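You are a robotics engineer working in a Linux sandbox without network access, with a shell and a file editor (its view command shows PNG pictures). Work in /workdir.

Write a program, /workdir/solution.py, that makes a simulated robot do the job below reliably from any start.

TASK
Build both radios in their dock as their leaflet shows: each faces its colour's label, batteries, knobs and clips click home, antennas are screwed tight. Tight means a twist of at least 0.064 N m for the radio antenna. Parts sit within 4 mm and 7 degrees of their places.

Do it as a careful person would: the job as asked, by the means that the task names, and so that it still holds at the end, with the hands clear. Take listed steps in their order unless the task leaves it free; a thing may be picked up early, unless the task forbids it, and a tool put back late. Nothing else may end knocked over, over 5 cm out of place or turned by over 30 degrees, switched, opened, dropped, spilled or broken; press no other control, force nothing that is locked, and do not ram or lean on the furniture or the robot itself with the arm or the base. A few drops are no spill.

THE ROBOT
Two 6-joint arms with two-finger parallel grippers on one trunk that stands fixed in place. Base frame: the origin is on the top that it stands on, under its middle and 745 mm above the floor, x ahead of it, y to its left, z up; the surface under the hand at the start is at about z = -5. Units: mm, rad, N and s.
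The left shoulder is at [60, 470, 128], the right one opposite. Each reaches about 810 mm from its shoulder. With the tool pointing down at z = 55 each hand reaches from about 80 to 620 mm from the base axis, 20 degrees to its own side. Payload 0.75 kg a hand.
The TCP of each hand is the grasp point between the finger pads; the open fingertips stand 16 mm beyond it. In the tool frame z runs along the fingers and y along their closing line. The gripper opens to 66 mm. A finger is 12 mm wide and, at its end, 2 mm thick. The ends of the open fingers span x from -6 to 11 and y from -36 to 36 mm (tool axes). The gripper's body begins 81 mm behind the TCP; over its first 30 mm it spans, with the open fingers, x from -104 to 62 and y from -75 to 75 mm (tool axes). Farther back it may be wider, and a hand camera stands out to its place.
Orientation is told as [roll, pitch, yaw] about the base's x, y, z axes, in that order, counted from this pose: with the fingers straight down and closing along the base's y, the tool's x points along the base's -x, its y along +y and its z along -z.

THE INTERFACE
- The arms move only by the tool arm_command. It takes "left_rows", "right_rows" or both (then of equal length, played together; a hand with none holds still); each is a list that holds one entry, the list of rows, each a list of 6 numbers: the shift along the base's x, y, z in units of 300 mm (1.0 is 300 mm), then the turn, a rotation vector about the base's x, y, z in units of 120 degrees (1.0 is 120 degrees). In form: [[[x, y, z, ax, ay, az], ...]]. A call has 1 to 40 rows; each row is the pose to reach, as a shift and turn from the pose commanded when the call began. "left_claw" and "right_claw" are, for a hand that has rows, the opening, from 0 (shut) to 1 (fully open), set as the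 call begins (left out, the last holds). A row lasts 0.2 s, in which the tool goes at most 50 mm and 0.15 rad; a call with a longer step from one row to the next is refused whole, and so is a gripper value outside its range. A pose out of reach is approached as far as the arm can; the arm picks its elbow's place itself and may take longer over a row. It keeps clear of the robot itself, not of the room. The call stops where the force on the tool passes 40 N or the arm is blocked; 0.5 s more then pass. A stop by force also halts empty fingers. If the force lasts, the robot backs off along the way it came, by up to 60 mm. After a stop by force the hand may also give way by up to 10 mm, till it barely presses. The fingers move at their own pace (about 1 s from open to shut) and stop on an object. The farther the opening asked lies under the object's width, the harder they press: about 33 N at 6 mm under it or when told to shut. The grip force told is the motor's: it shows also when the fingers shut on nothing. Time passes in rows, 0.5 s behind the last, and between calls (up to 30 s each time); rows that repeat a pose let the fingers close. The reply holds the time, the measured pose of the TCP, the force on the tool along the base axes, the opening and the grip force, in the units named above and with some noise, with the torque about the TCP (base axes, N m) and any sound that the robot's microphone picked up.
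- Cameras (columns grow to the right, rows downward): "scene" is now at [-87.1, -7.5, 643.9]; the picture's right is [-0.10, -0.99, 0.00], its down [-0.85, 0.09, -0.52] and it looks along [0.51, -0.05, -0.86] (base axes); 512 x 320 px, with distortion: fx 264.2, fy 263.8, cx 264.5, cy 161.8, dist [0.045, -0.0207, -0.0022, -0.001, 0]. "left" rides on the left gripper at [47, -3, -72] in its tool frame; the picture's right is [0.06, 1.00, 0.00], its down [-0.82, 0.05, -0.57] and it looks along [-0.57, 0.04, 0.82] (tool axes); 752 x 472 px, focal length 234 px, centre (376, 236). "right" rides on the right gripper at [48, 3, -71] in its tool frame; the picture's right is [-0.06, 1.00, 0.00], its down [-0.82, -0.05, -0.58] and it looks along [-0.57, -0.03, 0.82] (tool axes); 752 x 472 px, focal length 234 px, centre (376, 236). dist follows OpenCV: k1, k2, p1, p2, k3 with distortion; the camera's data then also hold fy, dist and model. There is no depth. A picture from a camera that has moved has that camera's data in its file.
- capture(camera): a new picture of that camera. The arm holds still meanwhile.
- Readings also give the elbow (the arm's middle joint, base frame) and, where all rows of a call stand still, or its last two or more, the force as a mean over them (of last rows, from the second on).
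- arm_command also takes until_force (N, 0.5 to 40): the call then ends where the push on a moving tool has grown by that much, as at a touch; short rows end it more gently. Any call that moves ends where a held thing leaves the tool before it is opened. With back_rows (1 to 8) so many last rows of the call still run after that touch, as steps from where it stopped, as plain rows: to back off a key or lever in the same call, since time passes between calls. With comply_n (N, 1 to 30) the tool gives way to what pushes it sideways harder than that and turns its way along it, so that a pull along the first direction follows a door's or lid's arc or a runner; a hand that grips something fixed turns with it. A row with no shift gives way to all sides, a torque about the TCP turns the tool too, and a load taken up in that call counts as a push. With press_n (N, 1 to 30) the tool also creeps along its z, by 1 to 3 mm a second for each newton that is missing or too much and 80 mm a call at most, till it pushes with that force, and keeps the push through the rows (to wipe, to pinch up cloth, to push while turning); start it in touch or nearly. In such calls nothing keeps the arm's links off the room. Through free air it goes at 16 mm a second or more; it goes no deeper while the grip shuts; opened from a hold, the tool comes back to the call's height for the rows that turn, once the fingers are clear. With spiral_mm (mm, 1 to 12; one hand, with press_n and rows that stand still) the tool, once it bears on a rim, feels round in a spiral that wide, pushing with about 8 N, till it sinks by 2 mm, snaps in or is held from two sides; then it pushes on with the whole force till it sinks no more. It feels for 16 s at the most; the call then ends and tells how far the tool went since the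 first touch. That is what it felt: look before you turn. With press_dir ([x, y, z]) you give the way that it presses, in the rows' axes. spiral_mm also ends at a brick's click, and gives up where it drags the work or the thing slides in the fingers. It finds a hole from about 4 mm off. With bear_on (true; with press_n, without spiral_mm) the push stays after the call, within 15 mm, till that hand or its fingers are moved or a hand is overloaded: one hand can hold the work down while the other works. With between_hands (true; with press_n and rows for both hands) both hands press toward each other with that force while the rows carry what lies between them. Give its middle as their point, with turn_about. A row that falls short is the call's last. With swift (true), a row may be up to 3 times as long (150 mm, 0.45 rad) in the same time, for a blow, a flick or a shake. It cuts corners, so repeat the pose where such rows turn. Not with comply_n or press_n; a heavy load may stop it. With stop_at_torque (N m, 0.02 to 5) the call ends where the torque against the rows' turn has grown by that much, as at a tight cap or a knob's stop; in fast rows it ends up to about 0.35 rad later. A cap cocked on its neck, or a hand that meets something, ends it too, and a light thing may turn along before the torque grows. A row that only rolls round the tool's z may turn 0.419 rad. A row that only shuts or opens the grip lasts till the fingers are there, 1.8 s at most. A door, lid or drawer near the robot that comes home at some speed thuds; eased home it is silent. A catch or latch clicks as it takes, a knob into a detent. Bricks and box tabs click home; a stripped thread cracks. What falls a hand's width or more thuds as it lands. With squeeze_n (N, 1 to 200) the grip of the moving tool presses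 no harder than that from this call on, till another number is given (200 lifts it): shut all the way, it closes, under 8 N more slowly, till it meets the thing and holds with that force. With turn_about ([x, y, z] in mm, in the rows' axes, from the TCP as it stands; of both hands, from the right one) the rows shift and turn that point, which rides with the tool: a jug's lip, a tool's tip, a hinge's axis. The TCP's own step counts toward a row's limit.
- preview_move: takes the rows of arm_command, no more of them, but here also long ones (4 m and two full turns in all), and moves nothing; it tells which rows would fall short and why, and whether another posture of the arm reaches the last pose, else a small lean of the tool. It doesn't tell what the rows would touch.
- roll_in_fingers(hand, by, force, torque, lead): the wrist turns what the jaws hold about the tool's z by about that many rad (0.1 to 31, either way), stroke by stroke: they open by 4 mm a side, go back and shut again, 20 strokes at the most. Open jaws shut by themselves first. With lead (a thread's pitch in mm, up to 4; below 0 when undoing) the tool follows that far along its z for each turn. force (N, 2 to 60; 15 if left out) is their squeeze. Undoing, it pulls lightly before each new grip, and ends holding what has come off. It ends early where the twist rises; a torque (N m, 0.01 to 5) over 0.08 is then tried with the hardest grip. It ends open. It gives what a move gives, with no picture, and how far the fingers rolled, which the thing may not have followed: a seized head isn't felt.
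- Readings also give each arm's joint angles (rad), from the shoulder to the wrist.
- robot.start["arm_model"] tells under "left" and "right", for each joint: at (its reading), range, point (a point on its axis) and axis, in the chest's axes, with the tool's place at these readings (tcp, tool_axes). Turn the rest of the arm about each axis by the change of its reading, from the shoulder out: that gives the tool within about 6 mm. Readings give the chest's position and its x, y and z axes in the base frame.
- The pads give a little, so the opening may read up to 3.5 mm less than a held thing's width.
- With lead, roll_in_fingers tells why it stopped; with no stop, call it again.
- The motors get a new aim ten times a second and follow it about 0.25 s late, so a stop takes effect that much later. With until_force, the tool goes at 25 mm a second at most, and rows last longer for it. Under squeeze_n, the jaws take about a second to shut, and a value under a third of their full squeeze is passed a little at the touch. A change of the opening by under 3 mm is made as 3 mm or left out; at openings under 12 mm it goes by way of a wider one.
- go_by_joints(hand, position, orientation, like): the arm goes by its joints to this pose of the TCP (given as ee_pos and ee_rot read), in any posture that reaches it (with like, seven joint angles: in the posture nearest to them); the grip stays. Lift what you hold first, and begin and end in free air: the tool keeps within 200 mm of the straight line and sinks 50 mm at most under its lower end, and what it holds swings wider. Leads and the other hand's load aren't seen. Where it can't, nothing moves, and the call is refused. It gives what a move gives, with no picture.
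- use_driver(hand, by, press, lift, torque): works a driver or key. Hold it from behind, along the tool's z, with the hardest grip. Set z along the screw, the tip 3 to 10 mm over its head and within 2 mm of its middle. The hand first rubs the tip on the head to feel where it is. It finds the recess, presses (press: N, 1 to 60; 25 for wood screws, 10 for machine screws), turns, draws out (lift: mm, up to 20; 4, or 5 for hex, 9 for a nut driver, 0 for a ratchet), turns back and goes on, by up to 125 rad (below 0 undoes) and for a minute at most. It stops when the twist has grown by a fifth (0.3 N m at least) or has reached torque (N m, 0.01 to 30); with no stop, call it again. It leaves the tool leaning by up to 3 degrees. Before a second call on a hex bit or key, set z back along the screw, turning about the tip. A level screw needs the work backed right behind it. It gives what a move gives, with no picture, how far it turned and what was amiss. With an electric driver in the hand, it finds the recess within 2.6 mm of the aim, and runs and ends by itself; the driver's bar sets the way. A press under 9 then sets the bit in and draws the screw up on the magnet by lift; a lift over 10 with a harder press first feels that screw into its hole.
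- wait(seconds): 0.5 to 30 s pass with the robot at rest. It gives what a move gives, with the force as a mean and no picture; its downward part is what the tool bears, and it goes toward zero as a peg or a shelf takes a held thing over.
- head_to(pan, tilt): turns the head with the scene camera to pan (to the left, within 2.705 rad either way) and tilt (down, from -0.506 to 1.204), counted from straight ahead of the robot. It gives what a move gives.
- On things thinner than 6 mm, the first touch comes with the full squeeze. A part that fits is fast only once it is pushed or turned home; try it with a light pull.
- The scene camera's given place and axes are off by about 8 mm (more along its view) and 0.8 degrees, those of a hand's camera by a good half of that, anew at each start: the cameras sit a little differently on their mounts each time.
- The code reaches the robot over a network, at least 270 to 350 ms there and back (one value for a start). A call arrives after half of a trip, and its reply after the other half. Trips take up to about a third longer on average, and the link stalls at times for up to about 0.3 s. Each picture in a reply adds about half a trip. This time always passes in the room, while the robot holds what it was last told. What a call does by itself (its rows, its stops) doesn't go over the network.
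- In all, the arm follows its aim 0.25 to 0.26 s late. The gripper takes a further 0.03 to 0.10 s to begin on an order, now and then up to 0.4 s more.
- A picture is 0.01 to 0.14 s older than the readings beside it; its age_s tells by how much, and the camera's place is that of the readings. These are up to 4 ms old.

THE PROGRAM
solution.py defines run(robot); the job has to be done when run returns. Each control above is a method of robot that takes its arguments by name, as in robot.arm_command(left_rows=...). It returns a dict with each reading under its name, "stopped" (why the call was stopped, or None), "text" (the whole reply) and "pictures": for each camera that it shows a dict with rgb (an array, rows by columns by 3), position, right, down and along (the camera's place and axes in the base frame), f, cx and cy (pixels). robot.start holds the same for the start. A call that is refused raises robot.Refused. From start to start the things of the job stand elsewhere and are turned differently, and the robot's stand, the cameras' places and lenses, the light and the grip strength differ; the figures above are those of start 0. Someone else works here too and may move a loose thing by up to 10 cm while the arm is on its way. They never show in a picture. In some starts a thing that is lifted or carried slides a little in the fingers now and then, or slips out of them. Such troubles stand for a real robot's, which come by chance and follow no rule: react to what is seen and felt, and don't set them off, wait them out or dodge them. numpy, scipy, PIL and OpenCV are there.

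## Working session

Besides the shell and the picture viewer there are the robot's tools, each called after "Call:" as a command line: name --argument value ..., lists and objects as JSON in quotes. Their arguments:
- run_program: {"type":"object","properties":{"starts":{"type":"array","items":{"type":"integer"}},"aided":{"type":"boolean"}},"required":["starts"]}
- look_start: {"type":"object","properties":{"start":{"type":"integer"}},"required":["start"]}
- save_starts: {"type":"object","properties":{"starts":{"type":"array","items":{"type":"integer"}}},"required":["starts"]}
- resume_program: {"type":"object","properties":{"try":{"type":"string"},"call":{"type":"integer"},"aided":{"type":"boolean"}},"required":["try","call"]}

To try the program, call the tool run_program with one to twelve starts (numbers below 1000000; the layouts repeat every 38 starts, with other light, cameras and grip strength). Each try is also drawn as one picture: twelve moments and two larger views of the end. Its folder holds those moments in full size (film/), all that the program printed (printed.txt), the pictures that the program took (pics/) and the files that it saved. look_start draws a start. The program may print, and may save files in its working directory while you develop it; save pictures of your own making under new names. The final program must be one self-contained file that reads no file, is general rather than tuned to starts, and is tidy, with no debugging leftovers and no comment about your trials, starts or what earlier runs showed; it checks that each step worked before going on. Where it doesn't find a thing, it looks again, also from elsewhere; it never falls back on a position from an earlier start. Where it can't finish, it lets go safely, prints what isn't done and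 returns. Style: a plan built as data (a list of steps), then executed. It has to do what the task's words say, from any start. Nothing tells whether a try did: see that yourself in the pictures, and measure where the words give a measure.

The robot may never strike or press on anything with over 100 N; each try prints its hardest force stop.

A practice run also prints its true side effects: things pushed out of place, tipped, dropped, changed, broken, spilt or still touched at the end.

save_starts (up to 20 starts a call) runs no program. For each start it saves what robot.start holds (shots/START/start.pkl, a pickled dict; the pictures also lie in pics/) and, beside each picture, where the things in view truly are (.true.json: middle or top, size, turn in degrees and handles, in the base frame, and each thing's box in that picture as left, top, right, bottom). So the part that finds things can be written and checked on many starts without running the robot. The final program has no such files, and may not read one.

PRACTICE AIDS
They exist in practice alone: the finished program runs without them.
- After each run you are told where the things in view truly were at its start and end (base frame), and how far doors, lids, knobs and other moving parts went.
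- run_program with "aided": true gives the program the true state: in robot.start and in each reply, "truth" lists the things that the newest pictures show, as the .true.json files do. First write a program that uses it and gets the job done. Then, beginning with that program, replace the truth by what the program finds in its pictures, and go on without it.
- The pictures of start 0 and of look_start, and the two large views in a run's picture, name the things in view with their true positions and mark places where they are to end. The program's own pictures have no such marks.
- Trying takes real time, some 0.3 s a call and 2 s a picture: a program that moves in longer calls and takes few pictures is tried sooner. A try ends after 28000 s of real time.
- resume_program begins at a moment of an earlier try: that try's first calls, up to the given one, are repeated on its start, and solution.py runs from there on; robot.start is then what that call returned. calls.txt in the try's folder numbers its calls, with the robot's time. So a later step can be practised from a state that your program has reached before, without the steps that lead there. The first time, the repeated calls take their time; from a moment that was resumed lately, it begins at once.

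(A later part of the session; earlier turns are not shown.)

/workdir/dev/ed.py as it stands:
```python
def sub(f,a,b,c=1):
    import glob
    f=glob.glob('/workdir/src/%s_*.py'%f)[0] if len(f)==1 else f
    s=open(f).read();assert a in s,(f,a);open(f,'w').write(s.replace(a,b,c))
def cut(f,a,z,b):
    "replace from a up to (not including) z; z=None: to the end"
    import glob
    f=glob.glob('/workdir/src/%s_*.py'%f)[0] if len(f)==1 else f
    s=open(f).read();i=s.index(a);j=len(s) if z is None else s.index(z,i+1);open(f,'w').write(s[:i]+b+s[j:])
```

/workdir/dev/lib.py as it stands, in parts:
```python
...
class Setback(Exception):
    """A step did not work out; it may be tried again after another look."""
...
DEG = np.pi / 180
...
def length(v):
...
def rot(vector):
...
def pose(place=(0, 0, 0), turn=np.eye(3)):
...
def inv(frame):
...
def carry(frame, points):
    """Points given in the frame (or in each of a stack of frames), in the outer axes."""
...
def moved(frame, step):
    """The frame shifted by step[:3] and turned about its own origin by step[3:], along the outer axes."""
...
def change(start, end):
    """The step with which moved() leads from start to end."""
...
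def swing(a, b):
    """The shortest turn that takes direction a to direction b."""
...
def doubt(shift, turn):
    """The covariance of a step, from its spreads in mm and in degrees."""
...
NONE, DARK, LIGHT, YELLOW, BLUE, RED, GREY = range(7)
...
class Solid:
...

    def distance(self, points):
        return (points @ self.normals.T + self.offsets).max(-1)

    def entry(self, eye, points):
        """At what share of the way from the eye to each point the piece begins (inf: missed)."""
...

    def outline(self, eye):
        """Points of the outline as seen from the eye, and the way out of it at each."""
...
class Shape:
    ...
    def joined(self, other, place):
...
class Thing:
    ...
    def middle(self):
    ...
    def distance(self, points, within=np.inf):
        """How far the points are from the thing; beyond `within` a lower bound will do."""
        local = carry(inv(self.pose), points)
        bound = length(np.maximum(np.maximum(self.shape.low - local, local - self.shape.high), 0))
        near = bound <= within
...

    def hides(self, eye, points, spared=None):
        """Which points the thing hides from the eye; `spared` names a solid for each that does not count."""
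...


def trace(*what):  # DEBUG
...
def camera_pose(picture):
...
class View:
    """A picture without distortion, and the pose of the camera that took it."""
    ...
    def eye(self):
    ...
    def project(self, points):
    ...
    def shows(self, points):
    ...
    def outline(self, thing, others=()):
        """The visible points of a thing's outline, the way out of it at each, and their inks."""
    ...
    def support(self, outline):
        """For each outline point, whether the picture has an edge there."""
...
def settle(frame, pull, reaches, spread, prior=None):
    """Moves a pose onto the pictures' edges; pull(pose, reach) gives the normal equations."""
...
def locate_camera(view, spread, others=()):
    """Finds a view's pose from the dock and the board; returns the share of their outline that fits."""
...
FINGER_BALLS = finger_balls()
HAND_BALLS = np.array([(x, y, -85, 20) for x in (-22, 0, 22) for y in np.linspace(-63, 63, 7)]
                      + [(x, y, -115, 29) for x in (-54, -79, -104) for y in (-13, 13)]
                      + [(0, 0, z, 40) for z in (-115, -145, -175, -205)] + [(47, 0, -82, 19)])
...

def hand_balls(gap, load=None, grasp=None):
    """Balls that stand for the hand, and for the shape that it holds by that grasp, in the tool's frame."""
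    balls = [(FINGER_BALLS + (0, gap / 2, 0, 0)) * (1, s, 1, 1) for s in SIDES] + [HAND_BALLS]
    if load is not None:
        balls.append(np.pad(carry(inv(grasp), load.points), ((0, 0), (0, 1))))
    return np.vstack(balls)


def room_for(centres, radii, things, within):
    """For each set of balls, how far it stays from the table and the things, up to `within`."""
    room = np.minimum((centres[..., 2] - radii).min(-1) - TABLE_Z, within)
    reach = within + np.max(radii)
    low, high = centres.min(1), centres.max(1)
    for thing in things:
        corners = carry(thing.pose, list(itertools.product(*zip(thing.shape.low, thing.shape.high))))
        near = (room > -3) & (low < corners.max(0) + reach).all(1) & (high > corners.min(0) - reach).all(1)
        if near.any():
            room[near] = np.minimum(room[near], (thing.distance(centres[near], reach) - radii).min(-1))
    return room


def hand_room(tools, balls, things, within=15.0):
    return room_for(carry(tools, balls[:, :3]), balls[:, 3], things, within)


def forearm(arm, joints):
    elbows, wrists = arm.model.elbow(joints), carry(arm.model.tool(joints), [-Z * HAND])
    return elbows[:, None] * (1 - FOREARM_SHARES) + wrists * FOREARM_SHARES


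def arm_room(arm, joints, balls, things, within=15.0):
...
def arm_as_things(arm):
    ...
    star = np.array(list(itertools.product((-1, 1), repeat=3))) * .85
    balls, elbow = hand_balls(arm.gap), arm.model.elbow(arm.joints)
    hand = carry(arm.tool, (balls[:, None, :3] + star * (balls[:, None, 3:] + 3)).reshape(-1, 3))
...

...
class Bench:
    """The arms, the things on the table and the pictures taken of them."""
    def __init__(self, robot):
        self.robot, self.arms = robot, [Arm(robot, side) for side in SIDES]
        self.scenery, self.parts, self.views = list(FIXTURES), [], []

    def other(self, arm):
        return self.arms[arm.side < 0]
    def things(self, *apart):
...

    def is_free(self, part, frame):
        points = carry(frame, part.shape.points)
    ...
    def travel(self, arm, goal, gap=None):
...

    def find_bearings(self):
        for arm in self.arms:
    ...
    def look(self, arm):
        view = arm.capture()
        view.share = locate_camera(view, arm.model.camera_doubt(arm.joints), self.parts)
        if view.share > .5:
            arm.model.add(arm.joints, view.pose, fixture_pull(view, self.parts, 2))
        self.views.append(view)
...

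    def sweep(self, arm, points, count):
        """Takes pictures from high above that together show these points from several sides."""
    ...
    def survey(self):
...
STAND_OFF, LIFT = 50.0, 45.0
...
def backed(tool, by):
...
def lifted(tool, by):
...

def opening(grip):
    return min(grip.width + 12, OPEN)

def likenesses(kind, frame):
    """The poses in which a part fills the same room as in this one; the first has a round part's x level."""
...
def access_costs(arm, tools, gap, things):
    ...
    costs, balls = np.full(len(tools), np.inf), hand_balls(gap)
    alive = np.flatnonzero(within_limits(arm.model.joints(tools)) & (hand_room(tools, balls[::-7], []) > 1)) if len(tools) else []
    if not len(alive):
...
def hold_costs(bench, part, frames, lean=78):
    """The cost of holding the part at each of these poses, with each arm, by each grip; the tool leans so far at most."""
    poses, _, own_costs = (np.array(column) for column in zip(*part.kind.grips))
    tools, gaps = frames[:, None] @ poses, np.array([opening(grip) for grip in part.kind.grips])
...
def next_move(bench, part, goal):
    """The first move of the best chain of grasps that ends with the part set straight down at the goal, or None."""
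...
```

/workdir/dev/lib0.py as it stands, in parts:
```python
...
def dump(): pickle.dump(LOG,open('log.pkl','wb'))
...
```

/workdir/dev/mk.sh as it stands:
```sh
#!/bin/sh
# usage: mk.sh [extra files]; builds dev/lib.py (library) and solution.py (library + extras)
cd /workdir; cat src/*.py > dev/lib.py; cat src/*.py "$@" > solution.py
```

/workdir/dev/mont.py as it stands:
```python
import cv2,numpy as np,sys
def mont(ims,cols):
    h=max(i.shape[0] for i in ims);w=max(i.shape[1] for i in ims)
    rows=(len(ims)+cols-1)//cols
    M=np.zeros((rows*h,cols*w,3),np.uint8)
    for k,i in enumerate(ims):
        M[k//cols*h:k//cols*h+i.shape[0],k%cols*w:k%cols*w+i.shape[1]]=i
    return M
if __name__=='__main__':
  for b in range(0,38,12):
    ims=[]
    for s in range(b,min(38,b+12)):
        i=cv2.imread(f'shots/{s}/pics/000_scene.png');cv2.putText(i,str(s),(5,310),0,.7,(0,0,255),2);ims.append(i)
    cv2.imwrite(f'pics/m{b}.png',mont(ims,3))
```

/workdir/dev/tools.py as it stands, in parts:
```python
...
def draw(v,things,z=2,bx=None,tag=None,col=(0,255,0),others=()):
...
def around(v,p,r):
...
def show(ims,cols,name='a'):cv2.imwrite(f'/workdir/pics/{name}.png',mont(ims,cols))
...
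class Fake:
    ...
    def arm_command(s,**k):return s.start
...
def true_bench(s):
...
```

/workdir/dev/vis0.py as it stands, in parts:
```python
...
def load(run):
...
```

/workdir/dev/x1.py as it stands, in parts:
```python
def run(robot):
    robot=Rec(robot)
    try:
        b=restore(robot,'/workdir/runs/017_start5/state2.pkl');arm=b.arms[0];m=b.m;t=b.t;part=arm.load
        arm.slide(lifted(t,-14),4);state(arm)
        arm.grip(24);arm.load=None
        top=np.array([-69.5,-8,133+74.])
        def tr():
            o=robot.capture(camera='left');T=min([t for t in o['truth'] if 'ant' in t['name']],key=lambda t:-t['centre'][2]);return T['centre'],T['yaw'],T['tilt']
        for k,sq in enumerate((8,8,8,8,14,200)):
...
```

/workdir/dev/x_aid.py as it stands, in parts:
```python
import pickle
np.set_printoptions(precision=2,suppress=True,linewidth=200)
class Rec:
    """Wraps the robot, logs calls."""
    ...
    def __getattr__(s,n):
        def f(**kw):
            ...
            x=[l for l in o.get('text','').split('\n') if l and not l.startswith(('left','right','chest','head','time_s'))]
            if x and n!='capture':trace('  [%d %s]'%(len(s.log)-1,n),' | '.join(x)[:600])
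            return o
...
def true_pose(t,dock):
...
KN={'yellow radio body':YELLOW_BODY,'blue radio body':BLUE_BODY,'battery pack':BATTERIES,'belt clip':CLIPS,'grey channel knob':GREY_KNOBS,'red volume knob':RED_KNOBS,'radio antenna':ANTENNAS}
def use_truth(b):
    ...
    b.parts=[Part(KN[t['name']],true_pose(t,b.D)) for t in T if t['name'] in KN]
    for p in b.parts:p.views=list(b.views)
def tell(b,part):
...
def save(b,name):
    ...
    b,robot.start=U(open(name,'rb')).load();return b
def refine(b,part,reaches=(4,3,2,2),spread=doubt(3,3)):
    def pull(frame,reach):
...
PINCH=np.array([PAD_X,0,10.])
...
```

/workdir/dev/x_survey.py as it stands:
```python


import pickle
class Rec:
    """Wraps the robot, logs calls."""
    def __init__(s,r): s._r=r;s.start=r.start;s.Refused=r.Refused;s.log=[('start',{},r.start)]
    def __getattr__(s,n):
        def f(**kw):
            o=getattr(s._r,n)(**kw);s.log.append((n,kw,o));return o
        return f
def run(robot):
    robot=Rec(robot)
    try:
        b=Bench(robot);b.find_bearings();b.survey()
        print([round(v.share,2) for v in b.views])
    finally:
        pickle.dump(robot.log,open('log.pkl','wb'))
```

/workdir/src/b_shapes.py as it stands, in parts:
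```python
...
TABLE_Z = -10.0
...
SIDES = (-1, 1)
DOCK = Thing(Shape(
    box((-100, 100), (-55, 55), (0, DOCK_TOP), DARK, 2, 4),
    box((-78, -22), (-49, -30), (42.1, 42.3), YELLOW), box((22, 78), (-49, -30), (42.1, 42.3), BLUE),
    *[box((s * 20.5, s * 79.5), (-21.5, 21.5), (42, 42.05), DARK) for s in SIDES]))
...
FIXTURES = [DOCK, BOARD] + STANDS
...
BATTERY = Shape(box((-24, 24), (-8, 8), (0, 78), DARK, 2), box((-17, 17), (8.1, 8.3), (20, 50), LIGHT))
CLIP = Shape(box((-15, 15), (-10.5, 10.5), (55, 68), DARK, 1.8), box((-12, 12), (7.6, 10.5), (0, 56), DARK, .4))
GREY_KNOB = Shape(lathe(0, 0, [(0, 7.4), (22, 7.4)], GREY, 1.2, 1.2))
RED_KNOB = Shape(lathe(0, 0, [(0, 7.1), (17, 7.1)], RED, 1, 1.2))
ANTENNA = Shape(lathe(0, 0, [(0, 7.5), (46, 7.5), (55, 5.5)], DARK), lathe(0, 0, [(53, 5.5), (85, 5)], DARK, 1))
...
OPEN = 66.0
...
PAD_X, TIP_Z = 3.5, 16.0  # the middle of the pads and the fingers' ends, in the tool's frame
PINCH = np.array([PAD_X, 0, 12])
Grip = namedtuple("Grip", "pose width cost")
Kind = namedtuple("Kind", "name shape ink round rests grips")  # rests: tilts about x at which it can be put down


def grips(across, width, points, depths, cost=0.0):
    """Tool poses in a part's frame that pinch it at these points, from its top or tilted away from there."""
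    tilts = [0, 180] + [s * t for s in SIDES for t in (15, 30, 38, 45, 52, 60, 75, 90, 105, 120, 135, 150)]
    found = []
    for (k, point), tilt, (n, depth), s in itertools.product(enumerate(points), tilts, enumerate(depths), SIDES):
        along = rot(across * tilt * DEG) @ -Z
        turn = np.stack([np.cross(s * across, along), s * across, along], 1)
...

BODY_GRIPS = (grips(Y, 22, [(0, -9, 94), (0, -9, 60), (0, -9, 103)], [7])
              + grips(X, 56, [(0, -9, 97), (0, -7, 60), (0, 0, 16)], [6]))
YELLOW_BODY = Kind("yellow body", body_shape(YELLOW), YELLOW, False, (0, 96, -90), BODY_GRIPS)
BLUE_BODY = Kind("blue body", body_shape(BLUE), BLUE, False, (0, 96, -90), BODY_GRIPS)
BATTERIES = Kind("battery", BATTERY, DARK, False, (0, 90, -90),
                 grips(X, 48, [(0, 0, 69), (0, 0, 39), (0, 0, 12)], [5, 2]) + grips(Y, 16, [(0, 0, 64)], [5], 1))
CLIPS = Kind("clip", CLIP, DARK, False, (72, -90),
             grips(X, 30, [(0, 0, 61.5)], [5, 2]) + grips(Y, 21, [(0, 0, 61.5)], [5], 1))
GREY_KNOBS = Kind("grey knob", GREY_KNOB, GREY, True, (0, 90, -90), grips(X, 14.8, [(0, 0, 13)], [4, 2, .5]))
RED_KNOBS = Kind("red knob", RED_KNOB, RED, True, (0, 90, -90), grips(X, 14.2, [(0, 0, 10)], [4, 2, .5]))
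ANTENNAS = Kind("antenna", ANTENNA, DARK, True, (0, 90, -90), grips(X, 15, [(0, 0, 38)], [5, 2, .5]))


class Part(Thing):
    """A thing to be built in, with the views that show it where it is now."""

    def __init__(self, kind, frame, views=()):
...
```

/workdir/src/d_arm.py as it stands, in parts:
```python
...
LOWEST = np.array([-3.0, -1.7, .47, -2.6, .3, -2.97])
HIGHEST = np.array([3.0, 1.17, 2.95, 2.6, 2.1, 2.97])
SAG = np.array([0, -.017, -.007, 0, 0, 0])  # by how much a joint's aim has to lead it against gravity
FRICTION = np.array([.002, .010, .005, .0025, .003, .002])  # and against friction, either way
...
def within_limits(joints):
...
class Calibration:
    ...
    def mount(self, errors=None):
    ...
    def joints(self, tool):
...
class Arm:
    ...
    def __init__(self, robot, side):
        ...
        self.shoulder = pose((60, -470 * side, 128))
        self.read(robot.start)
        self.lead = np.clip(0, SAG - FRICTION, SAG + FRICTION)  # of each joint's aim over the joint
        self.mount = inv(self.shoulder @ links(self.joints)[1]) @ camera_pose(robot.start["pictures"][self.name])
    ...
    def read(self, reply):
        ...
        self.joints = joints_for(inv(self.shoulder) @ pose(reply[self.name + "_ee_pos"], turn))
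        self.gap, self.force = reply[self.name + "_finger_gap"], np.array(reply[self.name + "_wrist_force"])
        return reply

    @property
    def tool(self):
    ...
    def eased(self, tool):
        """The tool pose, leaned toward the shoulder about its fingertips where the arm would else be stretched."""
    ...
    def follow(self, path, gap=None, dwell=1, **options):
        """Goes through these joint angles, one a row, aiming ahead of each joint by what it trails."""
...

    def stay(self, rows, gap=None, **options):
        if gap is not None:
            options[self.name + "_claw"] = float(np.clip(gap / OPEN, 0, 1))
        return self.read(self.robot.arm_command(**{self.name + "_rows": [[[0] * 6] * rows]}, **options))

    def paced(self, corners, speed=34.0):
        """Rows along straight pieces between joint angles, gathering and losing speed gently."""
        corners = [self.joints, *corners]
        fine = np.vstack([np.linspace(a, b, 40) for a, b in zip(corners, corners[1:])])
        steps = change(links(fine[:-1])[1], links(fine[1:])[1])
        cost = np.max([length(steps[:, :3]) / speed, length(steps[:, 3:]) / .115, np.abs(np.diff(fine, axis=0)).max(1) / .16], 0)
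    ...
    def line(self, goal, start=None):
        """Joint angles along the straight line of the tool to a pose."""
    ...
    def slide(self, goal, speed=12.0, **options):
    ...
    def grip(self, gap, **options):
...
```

```bash
cd /workdir/dev; python - <<'E'
from ed import *
cut('a',"    def distance(self, points):","    def entry",'''    def distance(self, columns):
        return (self.normals @ columns + self.offsets[:, None]).max(0)

''')
cut('a',"        local = carry(inv(self.pose), points)\n        bound","    def hides",'''        back, half = inv(self.pose), (self.shape.high - self.shape.low)[:, None] / 2
        local = back[:3, :3] @ np.reshape(points, (-1, 3)).T + back[:3, 3:]
        bound = np.sqrt((np.maximum(np.abs(local - self.shape.middle[:, None]) - half, 0) ** 2).sum(0))
        near = np.flatnonzero(bound <= within)
        exact = np.min([solid.distance(local[:, near]) for solid in self.shape.solids], 0)
        bound[near] = np.where(bound[near] > 0, np.maximum(exact, bound[near]), exact)
        return bound.reshape(np.shape(points)[:-1])

''')
cut('e',"def hand_balls","def forearm",'''def hand_balls(gap, load=None, grasp=None):
    """Groups of balls that stand for the hand, and for the shape that it holds by that grasp, in the tool's frame."""
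    fingers = np.vstack([(FINGER_BALLS + (0, gap / 2, 0, 0)) * (1, s, 1, 1) for s in SIDES])
    groups = [HAND_BALLS, fingers[fingers[:, 2] > -12], fingers[fingers[:, 2] <= -12]]
    return groups + ([np.pad(carry(inv(grasp), load.points), ((0, 0), (0, 1)))] if load else [])


def room_for(centres, radii, things, within):
    """For each set of balls, how far it stays from the table and the things, up to `within`."""
    room = np.minimum((centres[..., 2] - radii).min(-1) - TABLE_Z, within)
    reach, columns = within + np.max(radii), np.ascontiguousarray(centres.swapaxes(1, 2))
    low, high = columns.min(2), columns.max(2)
    for thing in things:
        corners = carry(thing.pose, list(itertools.product(*zip(thing.shape.low, thing.shape.high))))
        near = (room > -3) & (low < corners.max(0) + reach).all(1) & (high > corners.min(0) - reach).all(1)
        if near.any():
            room[near] = np.minimum(room[near], (thing.distance(centres[near], reach) - radii).min(-1))
    return room


def hand_room(tools, balls, things, within=15.0):
    room = np.full(len(tools), float(within))
    for group in balls:
        open_ = room > -3
        room[open_] = np.minimum(room[open_], room_for(carry(tools[open_], group[:, :3]), group[:, 3], things, within))
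    return room


''')
sub('e',"balls, elbow = hand_balls(arm.gap),","balls, elbow = np.vstack(hand_balls(arm.gap)),")
sub('h'," & (hand_room(tools, balls[::-7], []) > 1))",")")
cut('b',"def grips(","    found = []",'''TILTS = [0, 180] + [s * t for s in SIDES for t in (15, 30, 38, 45, 52, 60, 75, 90, 105, 120, 135, 150)]


def grips(across, width, points, depths, cost=0.0, tilts=TILTS, way=-Z):
    """Tool poses in a part's frame that pinch it at these points, coming this way or tilted away from it."""
''')
sub('b',"rot(across * tilt * DEG) @ -Z","rot(across * tilt * DEG) @ way")
sub('b',"can be put down\n\n\n","can be put down\n")
sub('b'," grips(X, 14.8, [(0, 0, 13)], [4, 2, .5]))","\n                  grips(X, 14.8, [(0, 0, 13)], [4, 2, .5]) + grips(Z, 22, [(0, 0, 11)], [3, 0], 1, [0], -Y))")
sub('b'," grips(X, 14.2, [(0, 0, 10)], [4, 2, .5]))","\n                 grips(X, 14.2, [(0, 0, 10)], [4, 2, .5]) + grips(Z, 17, [(0, 0, 8.5)], [3, 0], 1, [0], -Y))")
E
sh mk.sh dev/x_survey.py; export OMP_NUM_THREADS=1 OPENBLAS_NUM_THREADS=1; (timeout 570 python t_plan.py $(seq 0 18) > /tmp/p1 & timeout 570 python t_plan.py $(seq 19 37) > /tmp/p2; wait); cat /tmp/p1 /tmp/p2 | sed -E 's/ [a-z]{2}:[0-9]+([LR]+)/ \1/g'
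```

```text
0 LL RR LL RRR LLL LL L R LLL RR L RL 25s
1 LL R LLL RR LL RRR RL R LLL RR L R 17s
2 L R LL RRR LL LR L R LL RRR L R 13s
3 L R LL RL LLL RRL LL R LL RLL L RL 16s
4 L R LL RR LLL RR L RR LL RR L R 11s
5 L R RRL R LLL gr:NONE(352,-95) LL R LLL RR L R 11s
6 L RR LLL RRR LLL RRR L R LLL RR L R 24s
7 LL RRR LL RR RRL RR L RRR LL RR L R 24s
8 RL R LLL RR LLL RR L R LL RRR L R 23s
9 L R LL RR LL RRR L R LLL cl:NONE(315,25) L R 11s
10 L L LL RRR LL RRR L RRR LL RRR L R 19s
11 L R LLL RRR LLL RRR L R LL RRR L R 20s
12 L RRR LL RR RL RRR R R LL RR L R 21s
13 L R LL ba:NONE(40,93) LLL RRRR L RRR LL RR L R 11s
14 LLL RRR LL RR LL LRR L RR cl:NONE(-289,28) RR L R 22s
15 LL RRR LLL RRR LLL RRR L LR LL RRR L R 31s
16 L R ba:NONE(-38,83) RRR LLL RR L R cl:NONE(-280,99) RR L R 10s
17 R RRR LL ba:NONE(346,-69) LL RR L R LLL RR L R 11s
18 L R LLL RRR L RRR LLL R LL RRR L R 21s
19 L R LLL RR LLL RR R re? LL RR L R 19s
20 RL RR LL ba:NONE(75,87) RR RR L R LL cl:NONE(303,32) L R 14s
21 R R LL RR LL RRR L RR LL RR L R 13s
22 L R LL RR LLL RRR LLL R LL RR L R 15s
23 R R LLL LLR LL RRR L R cl:NONE(-369,-25) RRR L R 19s
24 L R RR RRR RR RRR LR R LRR RR L R 16s
25 L R LLL LLR LL RRR LLL R LL LRR L R 17s
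26 LL R ba:NONE(-31,-96) RR LLL RRR L RRR cl:NONE(-347,24) RRR L R 16s
27 L R LL RR LLL RRR R R LL RR L R 13s
28 L R LLL RR LLL RRR L R LL RR L R 14s
29 L R LL ba:NONE(73,-91) LL RRR L R LL cl:NONE(354,3) L R 8s
30 LLL R LLL RRR LLL RR L R LL RR L R 23s
31 L R LLR RR RRR RRR L R LL RR L R 17s
32 L R LL RR RLL RRR L R LL RRR L R 15s
33 L R LL RRR LLL RR L R LL RRR L R 14s
34 L R LL ba:NONE(14,-104) LL RRR LLL RRR LL RR L R 13s
35 L R RL RRR LL RRR LR RR LL RRR L R 17s
36 L R LLL RR LLL RRR L R LLL cl:NONE(378,-24) L R 18s
37 L RR LLL RR LL LLR L R LLL RR L R 21s
```

```bash
cd /workdir/dev; cat > t_a.py <<'E'
from tools import *
names=['dock','board','slot','post','cup','slot','post','cup','ROBOT','leaf','leaf']
for s,xy in [(5,(352,-95)),(9,(315,25)),(13,(40,93)),(14,(-289,28)),(16,(-38,83)),(16,(-280,99)),(17,(346,-69)),(20,(75,87)),(20,(303,32)),(23,(-369,-25)),(26,(-31,-96)),(26,(-347,24)),(29,(73,-91)),(29,(354,3)),(34,(14,-104)),(36,(378,-24))]:
    b=true_bench(s);p=min(b.parts,key=lambda p:length(p.middle[:2]-xy));b.parts=[q for q in b.parts if q.kind is ANTENNAS]
    o=[]
    for extra in (12,4):
      best=(-99,)
      for a in b.arms:
        for g in p.kind.grips:
          for t in likenesses(p.kind,p.pose)[::12]@g.pose:
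            q=a.model.joints(t[None])
            if t[2,2]<-.3 and abs(t[2,1])<.5 and within_limits(q)[0]:
                r=arm_room(a,q,hand_balls(g.width+extra),b.things(p))[0]
                if r>best[0]:best=(r,a,q,g,t)
      if len(best)>1:
        r,a,q,g,t=best;R=[arm_room(a,q,hand_balls(g.width+extra),[x])[0] for x in b.things(p)];k=np.argmin(R)
        o.append('%.1f %s lean %d'%(r,names[k] if k<len(b.scenery) else 'ant',np.degrees(np.arccos(-t[2,2]*.9999))))
    print(s,p.kind.name,xy,int(np.degrees(np.arctan2(p.pose[1,2],p.pose[0,2]))),o,np.isfinite(hold_costs(b,p,likenesses(p.kind,p.pose))).sum())
E
python t_a.py
```

```text
5 grey knob (352, -95) -19 ['-0.3 ROBOT lean 30', '1.5 ROBOT lean 30'] 0
9 clip (315, 25) 15 ['-0.6 post lean 33', '2.1 post lean 18'] 0
13 battery (40, 93) -21 ['3.5 board lean 30', '4.6 board lean 15'] 7
14 clip (-289, 28) 132 ['-0.9 slot lean 57', '0.2 slot lean 57'] 0
16 battery (-38, 83) 0 ['-3.8 dock lean 30', '-3.8 dock lean 30'] 0
16 clip (-280, 99) 5 ['-1.4 slot lean 18', '-1.2 slot lean 18'] 0
17 battery (346, -69) 170 ['0.7 post lean 15', '0.0 post lean 15'] 0
20 battery (75, 87) 178 ['-0.7 board lean 60', '-0.2 dock lean 45'] 0
20 clip (303, 32) -173 ['0.8 slot lean 12', '4.3 slot lean 12'] 0
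23 clip (-369, -25) 48 ['-3.9 post lean 18', '-3.9 post lean 18'] 0
26 battery (-31, -96) -169 ['-3.0 ROBOT lean 60', '-0.1 ROBOT lean 60'] 0
26 clip (-347, 24) 148 ['-3.0 post lean 63', '-3.0 post lean 63'] 0
29 battery (73, -91) 6 ['-3.0 dock lean 15', '-3.0 dock lean 15'] 0
29 clip (354, 3) 95 ['-2.8 ROBOT lean 42', '-2.4 ROBOT lean 42'] 0
34 battery (14, -104) 123 ['7.0 board lean 0', '7.0 board lean 0'] 16
36 clip (378, -24) -95 ['-4.5 ROBOT lean 63', '-4.5 ROBOT lean 63'] 0
```

```bash
cd /workdir/dev; cat > t_a.py <<'E'
from tools import *
ims=[]
for s,xy in [(5,(352,-95)),(36,(378,-24)),(29,(354,3)),(26,(-31,-96)),(34,(14,-104)),(17,(346,-69)),(23,(-369,-25)),(26,(-347,24))]:
    b=true_bench(s);pic=b.robot.start['pictures']['scene'];v=View(pic,b.scenery[8].pose@camera_pose(pic));locate_camera(v,doubt(10,1))
    p=min(b.parts,key=lambda p:length(p.middle[:2]-xy))
    ims.append(draw(v,[p],3,around(v,p.middle,50),s))
show(ims,4)
E
python t_a.py
```

```text
(no output)
```

View /workdir/pics/a.png

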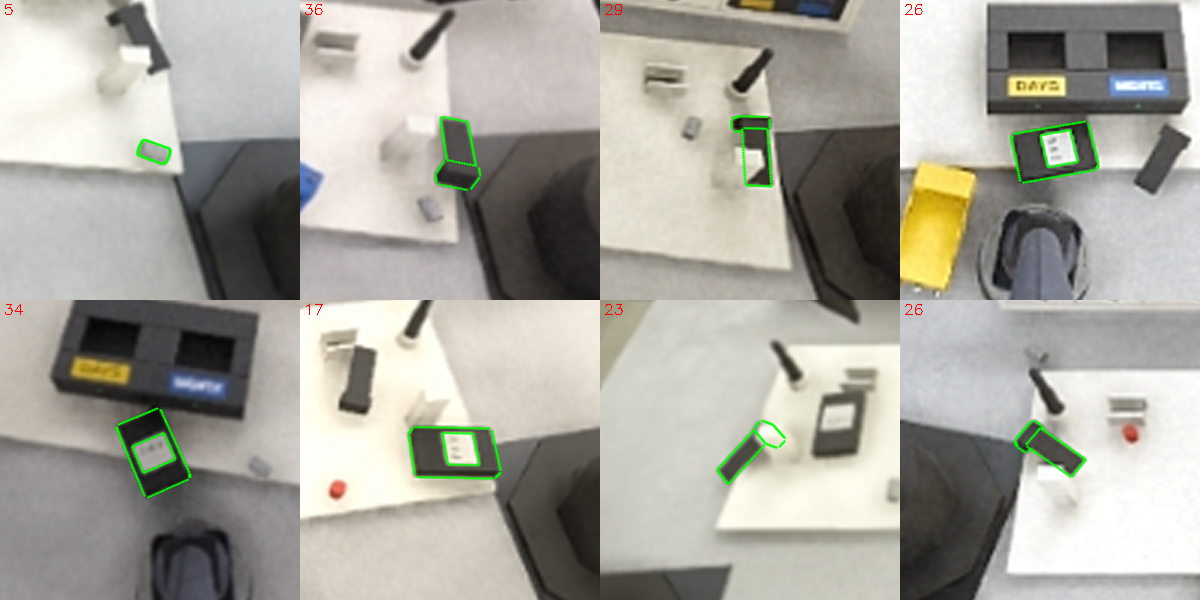

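```bash
cd /workdir/dev; python - <<'E'
from ed import *
sub('d',"        self.read(robot.start)\n","        self.heard = \"\"\n        self.read(robot.start)\n")
sub('d',"""_wrist_force"])
""","""_wrist_force"])
        self.twist = -turn[:, 2] @ reply[self.name + "_moment"]
        self.heard += str(reply.get("heard") or "")
""")
cut('d',"    def stay(","    def paced",'''    def stay(self, rows, gap=None, **options):
        if gap is not None:
            options[self.name + "_claw"] = float(np.clip(gap / OPEN, 0, 1))
        return self.read(self.robot.arm_command(**{self.name + "_rows": [[[0] * 6] * rows]}, **options))

    def press(self, force, rows, **options):
        self.stay(rows, press_n=force, **options)
        self.lead = np.clip(0, SAG - FRICTION, SAG + FRICTION)

''')
sub('g',"    def find_bearings",'''    def reach(self, arm, tool, gap=None):
        other = self.other(arm)
        if np.abs(other.joints - other.rest).max() > .1:
            self.travel(other, other.rest)
        self.travel(arm, np.clip(arm.model.joints(arm.eased(tool)), LOWEST - .05, HIGHEST + .05), gap)

    def find_bearings''')
sub('g',"    def sweep",'''    def refit(self, part, views, pivot, spread, reaches=(7, 5, 3, 2, 2)):
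        """Lays a part on the views' edges; its spread is about the pivot pose. Returns the share of outline that fits."""
        before, things = part.pose, self.things()
        attached, axes = inv(pivot) @ before, np.kron(np.eye(2), pivot[:3, :3])

        def pull(frame, reach):
            part.pose = frame @ attached
            return sum(view.pull(view.outline(part, things), frame[:3, 3], reach) for view in views)

        part.pose = settle(pivot, pull, reaches, axes @ spread @ axes.T) @ attached
        if part.kind.round:
            part.pose = pose(part.pose[:3, 3], rot(swing(before[:3, 2], part.pose[:3, 2])) @ before[:3, :3])
        fits = views[-1].support(views[-1].outline(part, things))
        trace("  refit", part.kind.name, change(pivot, part.pose @ inv(attached)) * [1, 1, 1, 57, 57, 57], "%d/%d" % (fits.sum(), len(fits)))  # DEBUG
        debug_view(self, views[-1], part)  # DEBUG
        return fits.sum() / max(len(fits), 1)

    def sweep''')
sub('g',"        view = arm.capture()\n","        view = arm.capture()\n        if arm.load:\n            arm.load.pose = arm.tool @ inv(arm.grasp)\n")
open('../src/i_skills.py','w').write('''

# ---------------------------------------------------------------- handling parts

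def approach(bench, arm, part, grasp, gap):
    """Looks at a loose part from close by and brings the tool to that pose in its frame."""
    bench.reach(arm, backed(part.pose @ grasp, STAND_OFF), gap)
    bench.confirm(part, bench.look(arm))
    tool = part.pose @ grasp
    near = arm.eased(backed(tool, 20))
    arm.slide(near)
    arm.trim(near, PINCH, 1.2, 3)
    arm.slide(tool, 7)
    arm.trim(tool, PINCH, 1.2)
    if length(carry(arm.tool, PINCH) - carry(tool, PINCH)) > 5:
        raise Setback("the fingers did not get to the " + part.kind.name)


def check_hold(arm, width):
    if not width - 4.5 < arm.gap < width + 2:
        raise Setback("the %s is not in the fingers" % arm.load.kind.name)


def take(bench, part, move):
    arm, grip, part.pose = move.arm, move.grip, move.start
    approach(bench, arm, part, grip.pose, grip.opening)
    arm.grip(0, squeeze_n=200)
    off = change(pose(PINCH), inv(arm.tool) @ part.pose @ grip.pose @ pose(PINCH)) * (1, 0, 1, .5, 1, 0)
    arm.load, arm.grasp = part, grip.pose @ pose(PINCH) @ inv(moved(pose(PINCH), off))
    trace("  gripped", arm.gap, off * [1, 1, 1, 57, 57, 57])  # DEBUG
    check_hold(arm, grip.width)
    arm.slide(lifted(arm.tool, 15), 8)
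    arm.slide(arm.eased(lifted(arm.tool, LIFT - 15)))
    check_hold(arm, grip.width)


def see_load(bench, arm, host=None):
    """Measures how the load sits in the fingers and where its host stands. Returns what turns a true pose into a read one."""
    view, part = bench.look(arm), arm.load
    tool = view.pose @ inv(arm.model.mount())
    part.pose = tool @ inv(arm.grasp)
    bench.refit(part, [view], tool @ pose(PINCH), doubt((1.2, .3, 1.2), (1, 4, 1)), (12, 8, 5, 3, 2, 2))
    arm.grasp = inv(part.pose) @ tool
    if host:
        host.views.append(view)
        bench.refit(host, host.views, host.pose, doubt((1, 1, .2), (.5, .5, 1.5)))
    return arm.tool @ inv(tool)


def hover(bench, arm, frame, height):
    bench.reach(arm, lifted(frame, height) @ pose(Y * 8 * (arm.load.kind in (BATTERIES, CLIPS))) @ arm.grasp)


def let_go(arm, gap):
    if arm.load:
        arm.load.pose, arm.load.views = arm.tool @ inv(arm.grasp), []
    arm.load, tool = None, arm.tool
    arm.grip(gap)
    near, far = arm.eased(backed(tool, 20)), arm.eased(backed(tool, STAND_OFF))
    arm.follow(arm.paced([*arm.line(near), *arm.line(far, near)], 12))


def park(bench, part, move):
    """Puts the part down where it can be taken in a better way."""
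    arm = move.arm
    hover(bench, arm, move.end, 35)
    tool = see_load(bench, arm) @ move.end @ arm.grasp
    arm.slide(lifted(tool, 10), 8)
    arm.trim(lifted(tool, 10), PINCH, 1.2, 3)
    arm.slide(lifted(tool, -2), 4)
    for _ in range(3):
        if arm.tool[2, 3] > tool[2, 3] + 1:
            arm.slide(lifted(tool, -2), 4)
    trace("  parked", change(tool, arm.tool) * [1, 1, 1, 57, 57, 57], arm.force)  # DEBUG
    let_go(arm, move.grip.opening)
    part.pose = move.end


def insert(bench, part, move, step):
    """Lowers the part through the mouth of its seat, till it rests."""
    arm, host = move.arm, bench.radios.get(step.side)
    turn = inv(bench.seat(step)) @ move.end
    hover(bench, arm, move.end, step.mouth + 25)
    if host:
        host.views = []
    tool = see_load(bench, arm, host) @ bench.seat(step) @ turn @ arm.grasp
    for attempt in range(7):
        arm.slide(lifted(tool, step.mouth + 7), 8)
        dither = pose(rot(Z * 2.4 * attempt) @ X * .4 * max(attempt - 1, 0) + Y * step.back)
        tool = see_load(bench, arm, host) @ dither @ bench.seat(step) @ turn @ arm.grasp
        arm.trim(lifted(tool, step.mouth + 5), PINCH if part.kind is CLIPS else inv(arm.grasp)[:3, 3], .5, 2.5)
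        for _ in range(2):
            if arm.tool[2, 3] > tool[2, 3] + step.mouth - 3:
                arm.slide(lifted(tool, step.mouth - 8), 4)
        trace("  entered", change(tool, arm.tool) * [1, 1, 1, 57, 57, 57], arm.force)  # DEBUG
        check_hold(arm, move.grip.width)
        if arm.tool[2, 3] < tool[2, 3] + step.mouth - 3:
            arm.slide(lifted(tool, -2), 7)
            trace("  lowered", change(tool, arm.tool) * [1, 1, 1, 57, 57, 57], arm.force)  # DEBUG
            if arm.tool[2, 3] < tool[2, 3] + 6:
                return
        if host:
            host.views = []
    raise Setback("the %s does not go into its place" % part.kind.name)


def set_down(bench, move, step):
    let_go(move.arm, move.grip.opening)


def click_home(bench, move, step):
    arm = move.arm
    for force in (20, 30, 30):
        if "snap" not in arm.heard:
            arm.press(force, 6)
            trace("  pressed", force, arm.heard, change(bench.seat(step), arm.tool @ inv(arm.grasp))[:3], arm.force)  # DEBUG
    if "snap" not in arm.heard:
        raise Setback("the %s did not click home" % step.kind.name)
    let_go(arm, move.grip.opening)


def screw_tight(bench, move, step):
    arm = move.arm
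    arm.load.pose, arm.load = bench.seat(step), None
    arm.grip(30)
    for stroke in range(12):
        wound = np.r_[arm.joints[:5], -2.0]
        arm.follow(arm.paced([wound]))
        top = bench.seat(step) @ pose(Z * (50 - min(stroke, 4) * .5))
        arm.trim(pose(top[:3, 3], rot(swing(arm.tool[:3, 2], -top[:3, 2])) @ arm.tool[:3, :3]), np.zeros(3))
        arm.grip(0, squeeze_n=12)
        for half in (0, 2.0):
            reply = arm.follow(arm.paced([np.r_[arm.joints[:5], half]]), dwell=4)
            trace("  stroke", stroke, arm.joints[5], "twist %.3f" % arm.twist, arm.force, arm.tool[:3, 3] - top[:3, 3], arm.gap, arm.heard)  # DEBUG
        arm.grip(30)
        debug_truth(bench, arm, step)  # DEBUG
        if stroke >= 5:
            break
    let_go(arm, 40)
''')
open('../src/j_job.py','w').write('''

# ---------------------------------------------------------------- the job

# seat: in the radio's frame, or in the dock's for a body; mouth: how far above it the part begins to be guided
Step = namedtuple("Step", "kind side seat mouth back fasten")
PLAN = [Step(YELLOW_BODY, -1, (-50, 0, 20), 22, 0, set_down),
        Step(BLUE_BODY, 1, (50, 0, 20), 22, 0, set_down),
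        *[Step(BATTERIES, side, (0, 10, 26), 59, 1, click_home) for side in SIDES],
        *[Step(GREY_KNOBS, side, (0, -9, 110), 8, 0, click_home) for side in SIDES],
        *[Step(RED_KNOBS, side, (19.3, -9, 110), 8, 0, click_home) for side in SIDES],
        *[Step(CLIPS, side, (0, 13, 49), 7, .5, click_home) for side in SIDES],
        *[Step(ANTENNAS, side, (-19.3, -9, 110), 9, 0, screw_tight) for side in SIDES]]


def carry_out(bench, step):
    for _ in range(6):
        part = max((part for part in bench.parts if part.kind is step.kind), key=lambda part: part.middle[0] * step.side)
        move = next_move(bench, part, bench.seat(step))
        trace("==", step.kind.name, step.side, move.arm.name, float(move.cost), "last" if move.last else move.end[:3, 3], move.end[:3, 2], "lean", [round(np.arccos(-.99999 * (f @ move.grip.pose)[2, 2]) / DEG) for f in (move.start, move.end)], move.grip[1:])  # DEBUG
        take(bench, part, move)
        if not move.last:
            park(bench, part, move)
            continue
        move.arm.heard = ""
        insert(bench, part, move, step)
        step.fasten(bench, move, step)
        view, host = bench.look(move.arm), bench.radios.get(step.side)
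        if host:
            bench.refit(host, [view], host.pose, doubt((1, 1, .2), (.5, .5, 1.5)))
        part.pose = bench.seat(step)
        bench.refit(part, [view], part.pose, doubt((1, 1, 1 if host else .1), 1))
        if host:
            host.shape = host.shape.joined(part.shape, step.seat)
            bench.parts.remove(part)
        else:
            bench.radios[step.side] = part
        return
''')
sub('g',"list(FIXTURES), [], []\n","list(FIXTURES), [], []\n        self.radios = {}\n")
sub('g',"    def is_free",'''    def seat(self, step):
        return self.radios.get(step.side, DOCK).pose @ pose(step.seat)

    def confirm(self, part, view):
        part.views.append(view)
        self.refit(part, part.views, pose(part.middle), doubt((2, 2, .3), (.7, .7, 4)))

    def is_free''')
sub('b','"pose width cost")','"pose width opening cost")')
cut('b',"    found = []","BODY_GRIPS",'''    found = []
    for (k, point), tilt, (n, (depth, play)), s in itertools.product(enumerate(points), tilts, enumerate(fits), SIDES):
        along = rot(across * tilt * DEG) @ way
        turn = np.stack([np.cross(s * across, along), s * across, along], 1)
        tool = pose(point - turn @ (PAD_X, 0, TIP_Z - depth), turn)
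        found.append(Grip(tool, width, min(width + play, OPEN), cost + .5 * k + 1.5 * n))
    return found


DEEP, SHALLOW = [(5, 12), (2, 12), (2, 6)], [(4, 12), (2, 12), (.5, 12), (.5, 6)]
''')
sub('b',"points, depths, cost","points, fits, cost")
sub('b','''coming this way or tilted away from it."""''','''coming this way or tilted away from it.

    Each fit tells how far the fingertips pass the point, and how much wider than the part they open.
    """''')
cut('b',"BODY_GRIPS =","YELLOW_BODY =",'''BODY_GRIPS = (grips(Y, 22, [(0, -9, 94), (0, -9, 60), (0, -9, 103)], [(7, 12)])
              + grips(X, 56, [(0, -9, 97), (0, -7, 60), (0, 0, 16)], [(6, 12)]))
''')
cut('b',"BATTERIES =","\n\nclass Part",'''BATTERIES = Kind("battery", BATTERY, DARK, False, (0, 90, -90),
                 grips(X, 48, [(0, 0, 69), (0, 0, 39), (0, 0, 10)], DEEP) + grips(Y, 16, [(0, 0, 64)], DEEP[:1], 1))
CLIPS = Kind("clip", CLIP, DARK, False, (72, -90),
             grips(X, 30, [(0, 0, 61.5), (0, 5, 61.5)], DEEP) + grips(Y, 21, [(0, 0, 61.5)], DEEP[:1], 1)
             + grips(X, 24, [(0, 9, 38), (0, 9, 20)], SHALLOW[1::2], 4, [s * t for s in SIDES for t in (45, 70, 95)]))
GREY_KNOBS = Kind("grey knob", GREY_KNOB, GREY, True, (0, 90, -90),
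                  grips(X, 14.8, [(0, 0, 13)], SHALLOW) + grips(Z, 22, [(0, 0, 11)], SHALLOW, 1, [0], -Y))
RED_KNOBS = Kind("red knob", RED_KNOB, RED, True, (0, 90, -90),
                 grips(X, 14.2, [(0, 0, 10)], SHALLOW) + grips(Z, 17, [(0, 0, 8.5)], SHALLOW, 1, [0], -Y))
ANTENNAS = Kind("antenna", ANTENNA, DARK, True, (0, 90, -90), grips(X, 15, [(0, 0, 38)], SHALLOW))
''')
cut('h',"def opening","def likenesses","")
cut('h',"    poses, _, own_costs","    usable",'''    poses, _, gaps, own_costs = (np.array(column) for column in zip(*part.kind.grips))
    tools = frames[:, None] @ poses
''')
sub('b','''Kind = namedtuple("Kind", "name shape ink round rests grips")  # rests: tilts about x at which it can be put down
''','''

class Kind:
    """A kind of part; its rests are the tilts about x, in degrees, at which it can be put down."""

    def __init__(self, name, shape, ink, is_round, rests, holds):
        self.name, self.shape, self.ink, self.round, self.rests, self.grips = name, shape, ink, is_round, rests, holds


''')
cut('/workdir/dev/x_aid.py',"def refine",None,'''def nearest_truth(b,o,kind,at):
    T=[t for t in o.get('truth') or [] if KN.get(t['name']) is kind]
    return min(T,key=lambda t:length(true_pose(t,b.D)[:3,3]-at)) if T and hasattr(b,'D') else None
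def debug_view(b,v,part):
    n=len(b.robot.log)-1;t=nearest_truth(b,b.robot.log[-1][2],part.kind,part.pose[:3,3])
    if t:
        P=true_pose(t,b.D);trace('     true',P[:3,3],'err',part.pose[:3,3]-P[:3,3],(swing(P[:3,2],part.pose[:3,2]) if part.kind.round else change(P,part.pose)[3:])/DEG,'tilt',t['tilt'],'#%d'%n)
    z=2
    if getattr(debug_view,'n',0)!=n:debug_view.im=cv2.resize(v.rgb[:400,126:626,::-1],None,fx=z,fy=z,interpolation=cv2.INTER_CUBIC)
    debug_view.n=n;im=debug_view.im
    for p in (v.project(v.outline(part,b.things())[0])+.5-(126,0))*z-.5:cv2.circle(im,(int(p[0]*8),int(p[1]*8)),5,(0,255,0),-1,cv2.LINE_AA,3)
    cv2.imwrite('v%04d.jpg'%n,im)
def debug_truth(b,arm,step):
    t=nearest_truth(b,b.robot.capture(camera=arm.name),step.kind,b.seat(step)[:3,3])
    if t:trace('     true',true_pose(t,b.D)[:3,3],t['yaw'],t['tilt'])
''')
sub('/workdir/dev/x_aid.py',"p.views=list(b.views)","p.views=[v for v in b.views if v.shows(p.middle[None])[0] and length(v.eye-p.middle)<400]")
sub('/workdir/dev/x_aid.py',"precision=2","precision=1")
sub('/workdir/dev/x_aid.py',"' | '.join(x)[:600]","' | '.join(x)[:300]")
open('x1.py','w').write('''def run(robot):
    robot=Rec(robot)
    try:
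        b=Bench(robot);b.find_bearings();b.survey();use_truth(b)
        for k,step in enumerate(PLAN):
            save(b,'state%d.pkl'%k);carry_out(b,step)
    finally:
        pickle.dump(robot.log,open('log.pkl','wb'))
''')
E
sh mk.sh dev/x_aid.py dev/x1.py; python t_plan.py 5 9 14 16 17 20 23 26 29 36| sed -E 's/ [a-z]{2}:[0-9]+([LR]+)/ \1/g'; df -h /workdir | tail -1
```

```text
5 L R RRL R LLL RRR LL R LLL RR L R 24s
9 L R LL RR LL RRR L R LL RRR L R 19s
14 LLL RRR LL RR LL LRR L RR LLL RR L R 37s
16 L R ba:NONE(-38,83) RRR LLL RR L R cl:NONE(-280,99) RR L R 15s
17 R RRR LL ba:NONE(346,-69) LL RR L R LLL RR L R 18s
20 RL RR LL ba:NONE(75,87) RR RR L R LL RR L R 22s
23 R R LLL LLR LL RRR L R LLL RRR L R 36s
26 LL R ba:NONE(-31,-96) RR LLL RRR L RRR cl:NONE(-347,24) RRR L R 26s
29 L R LL ba:NONE(73,-91) LL RRR L R LL cl:NONE(354,3) L R 14s
36 L R LLL RR LLL RRR L R LLL cl:NONE(378,-24) L R 28s
/dev/vda        252G  3.0G   79G   4% /
```

Call:
run_program --starts '[4]' --aided true

```text
start 4: the program crashed; ended at 393 s after 179 calls; force stops 0; side effects: tw radio d is still touched; tw battery d is still touched; picture: runs/019_start4/film.png
truly, at the start (base frame, mm): yellow radio body middle [248.0, 362.0, 67.0], turned -161.0 degrees; blue radio body middle [158.0, -188.0, 67.0], turned 90.0 degrees; battery pack middle [259.0, 235.0, 16.0], turned 98.0 degrees; grey channel knob middle [331.0, 248.0, 16.0], turned 162.0 degrees; red volume knob middle [430.0, 290.0, 17.0], turned -135.0 degrees; belt clip middle [212.0, 297.0, 6.0], turned -86.0 degrees; radio antenna middle [388.0, 328.0, 51.0], turned -96.0 degrees; battery pack middle [162.0, -353.0, 16.0], turned -139.0 degrees; grey channel knob middle [151.0, -40.0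, 6.0], turned -176.0 degrees; red volume knob middle [233.0, -132.0, 17.0], turned -122.0 degrees; belt clip middle [345.0, -221.0, 12.0], turned 112.0 degrees; radio antenna middle [320.0, -359.0, 51.0], turned -96.0 degrees; radio leaflet middle [534.0, -320.0, 131.0], turned -104.0 degrees
truly, at the end (base frame, mm): yellow radio body middle [284.0, 42.0, 110.0], turned -96.0 degrees; blue radio body middle [279.0, -58.0, 87.0], turned -96.0 degrees; battery pack middle [298.0, 41.0, 114.0], turned -96.0 degrees; grey channel knob middle [331.0, 248.0, 16.0], turned 162.0 degrees; red volume knob middle [430.0, 290.0, 17.0], turned -135.0 degrees; belt clip middle [212.0, 297.0, 6.0], turned -86.0 degrees; radio antenna middle [388.0, 328.0, 51.0], turned -96.0 degrees; battery pack middle [162.0, -353.0, 16.0], turned -139.0 degrees; grey channel knob middle [151.0, -40.0, 6.0], turned -176.0 degrees; red volume knob middle [233.0, -132.0, 17.0], turned -122.0 degrees; belt clip middle [345.0, -221.0, 12.0], turned 112.0 degrees; radio antenna middle [320.0, -359.0, 51.0], turned -96.0 degrees; twin radio dock middle [284.0, -8.0, 29.0], turned -96.0 degrees; white parts board middle [294.0, -9.0, 34.0], turned -96.0 degrees; sauce pump leaflet middle [619.0, 184.0, 131.0], turned -96.0 degrees; radio leaflet middle [534.0, -320.0, 131.0], turned -104.0 degrees
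Traceback (most recent call last):
  File "solution.py", line 1320, in run
    save(b,'state%d.pkl'%k);carry_out(b,step)
                            ~~~~~~~~~^^^^^^^^
  File "solution.py", line 1235, in carry_out
    insert(bench, part, move, step)
    ~~~~~~^^^^^^^^^^^^^^^^^^^^^^^^^
  File "solution.py", line 1174, in insert
    raise Setback("the %s does not go into its place" % part.kind.name)
lib.Setback: the battery does not go into its place
```

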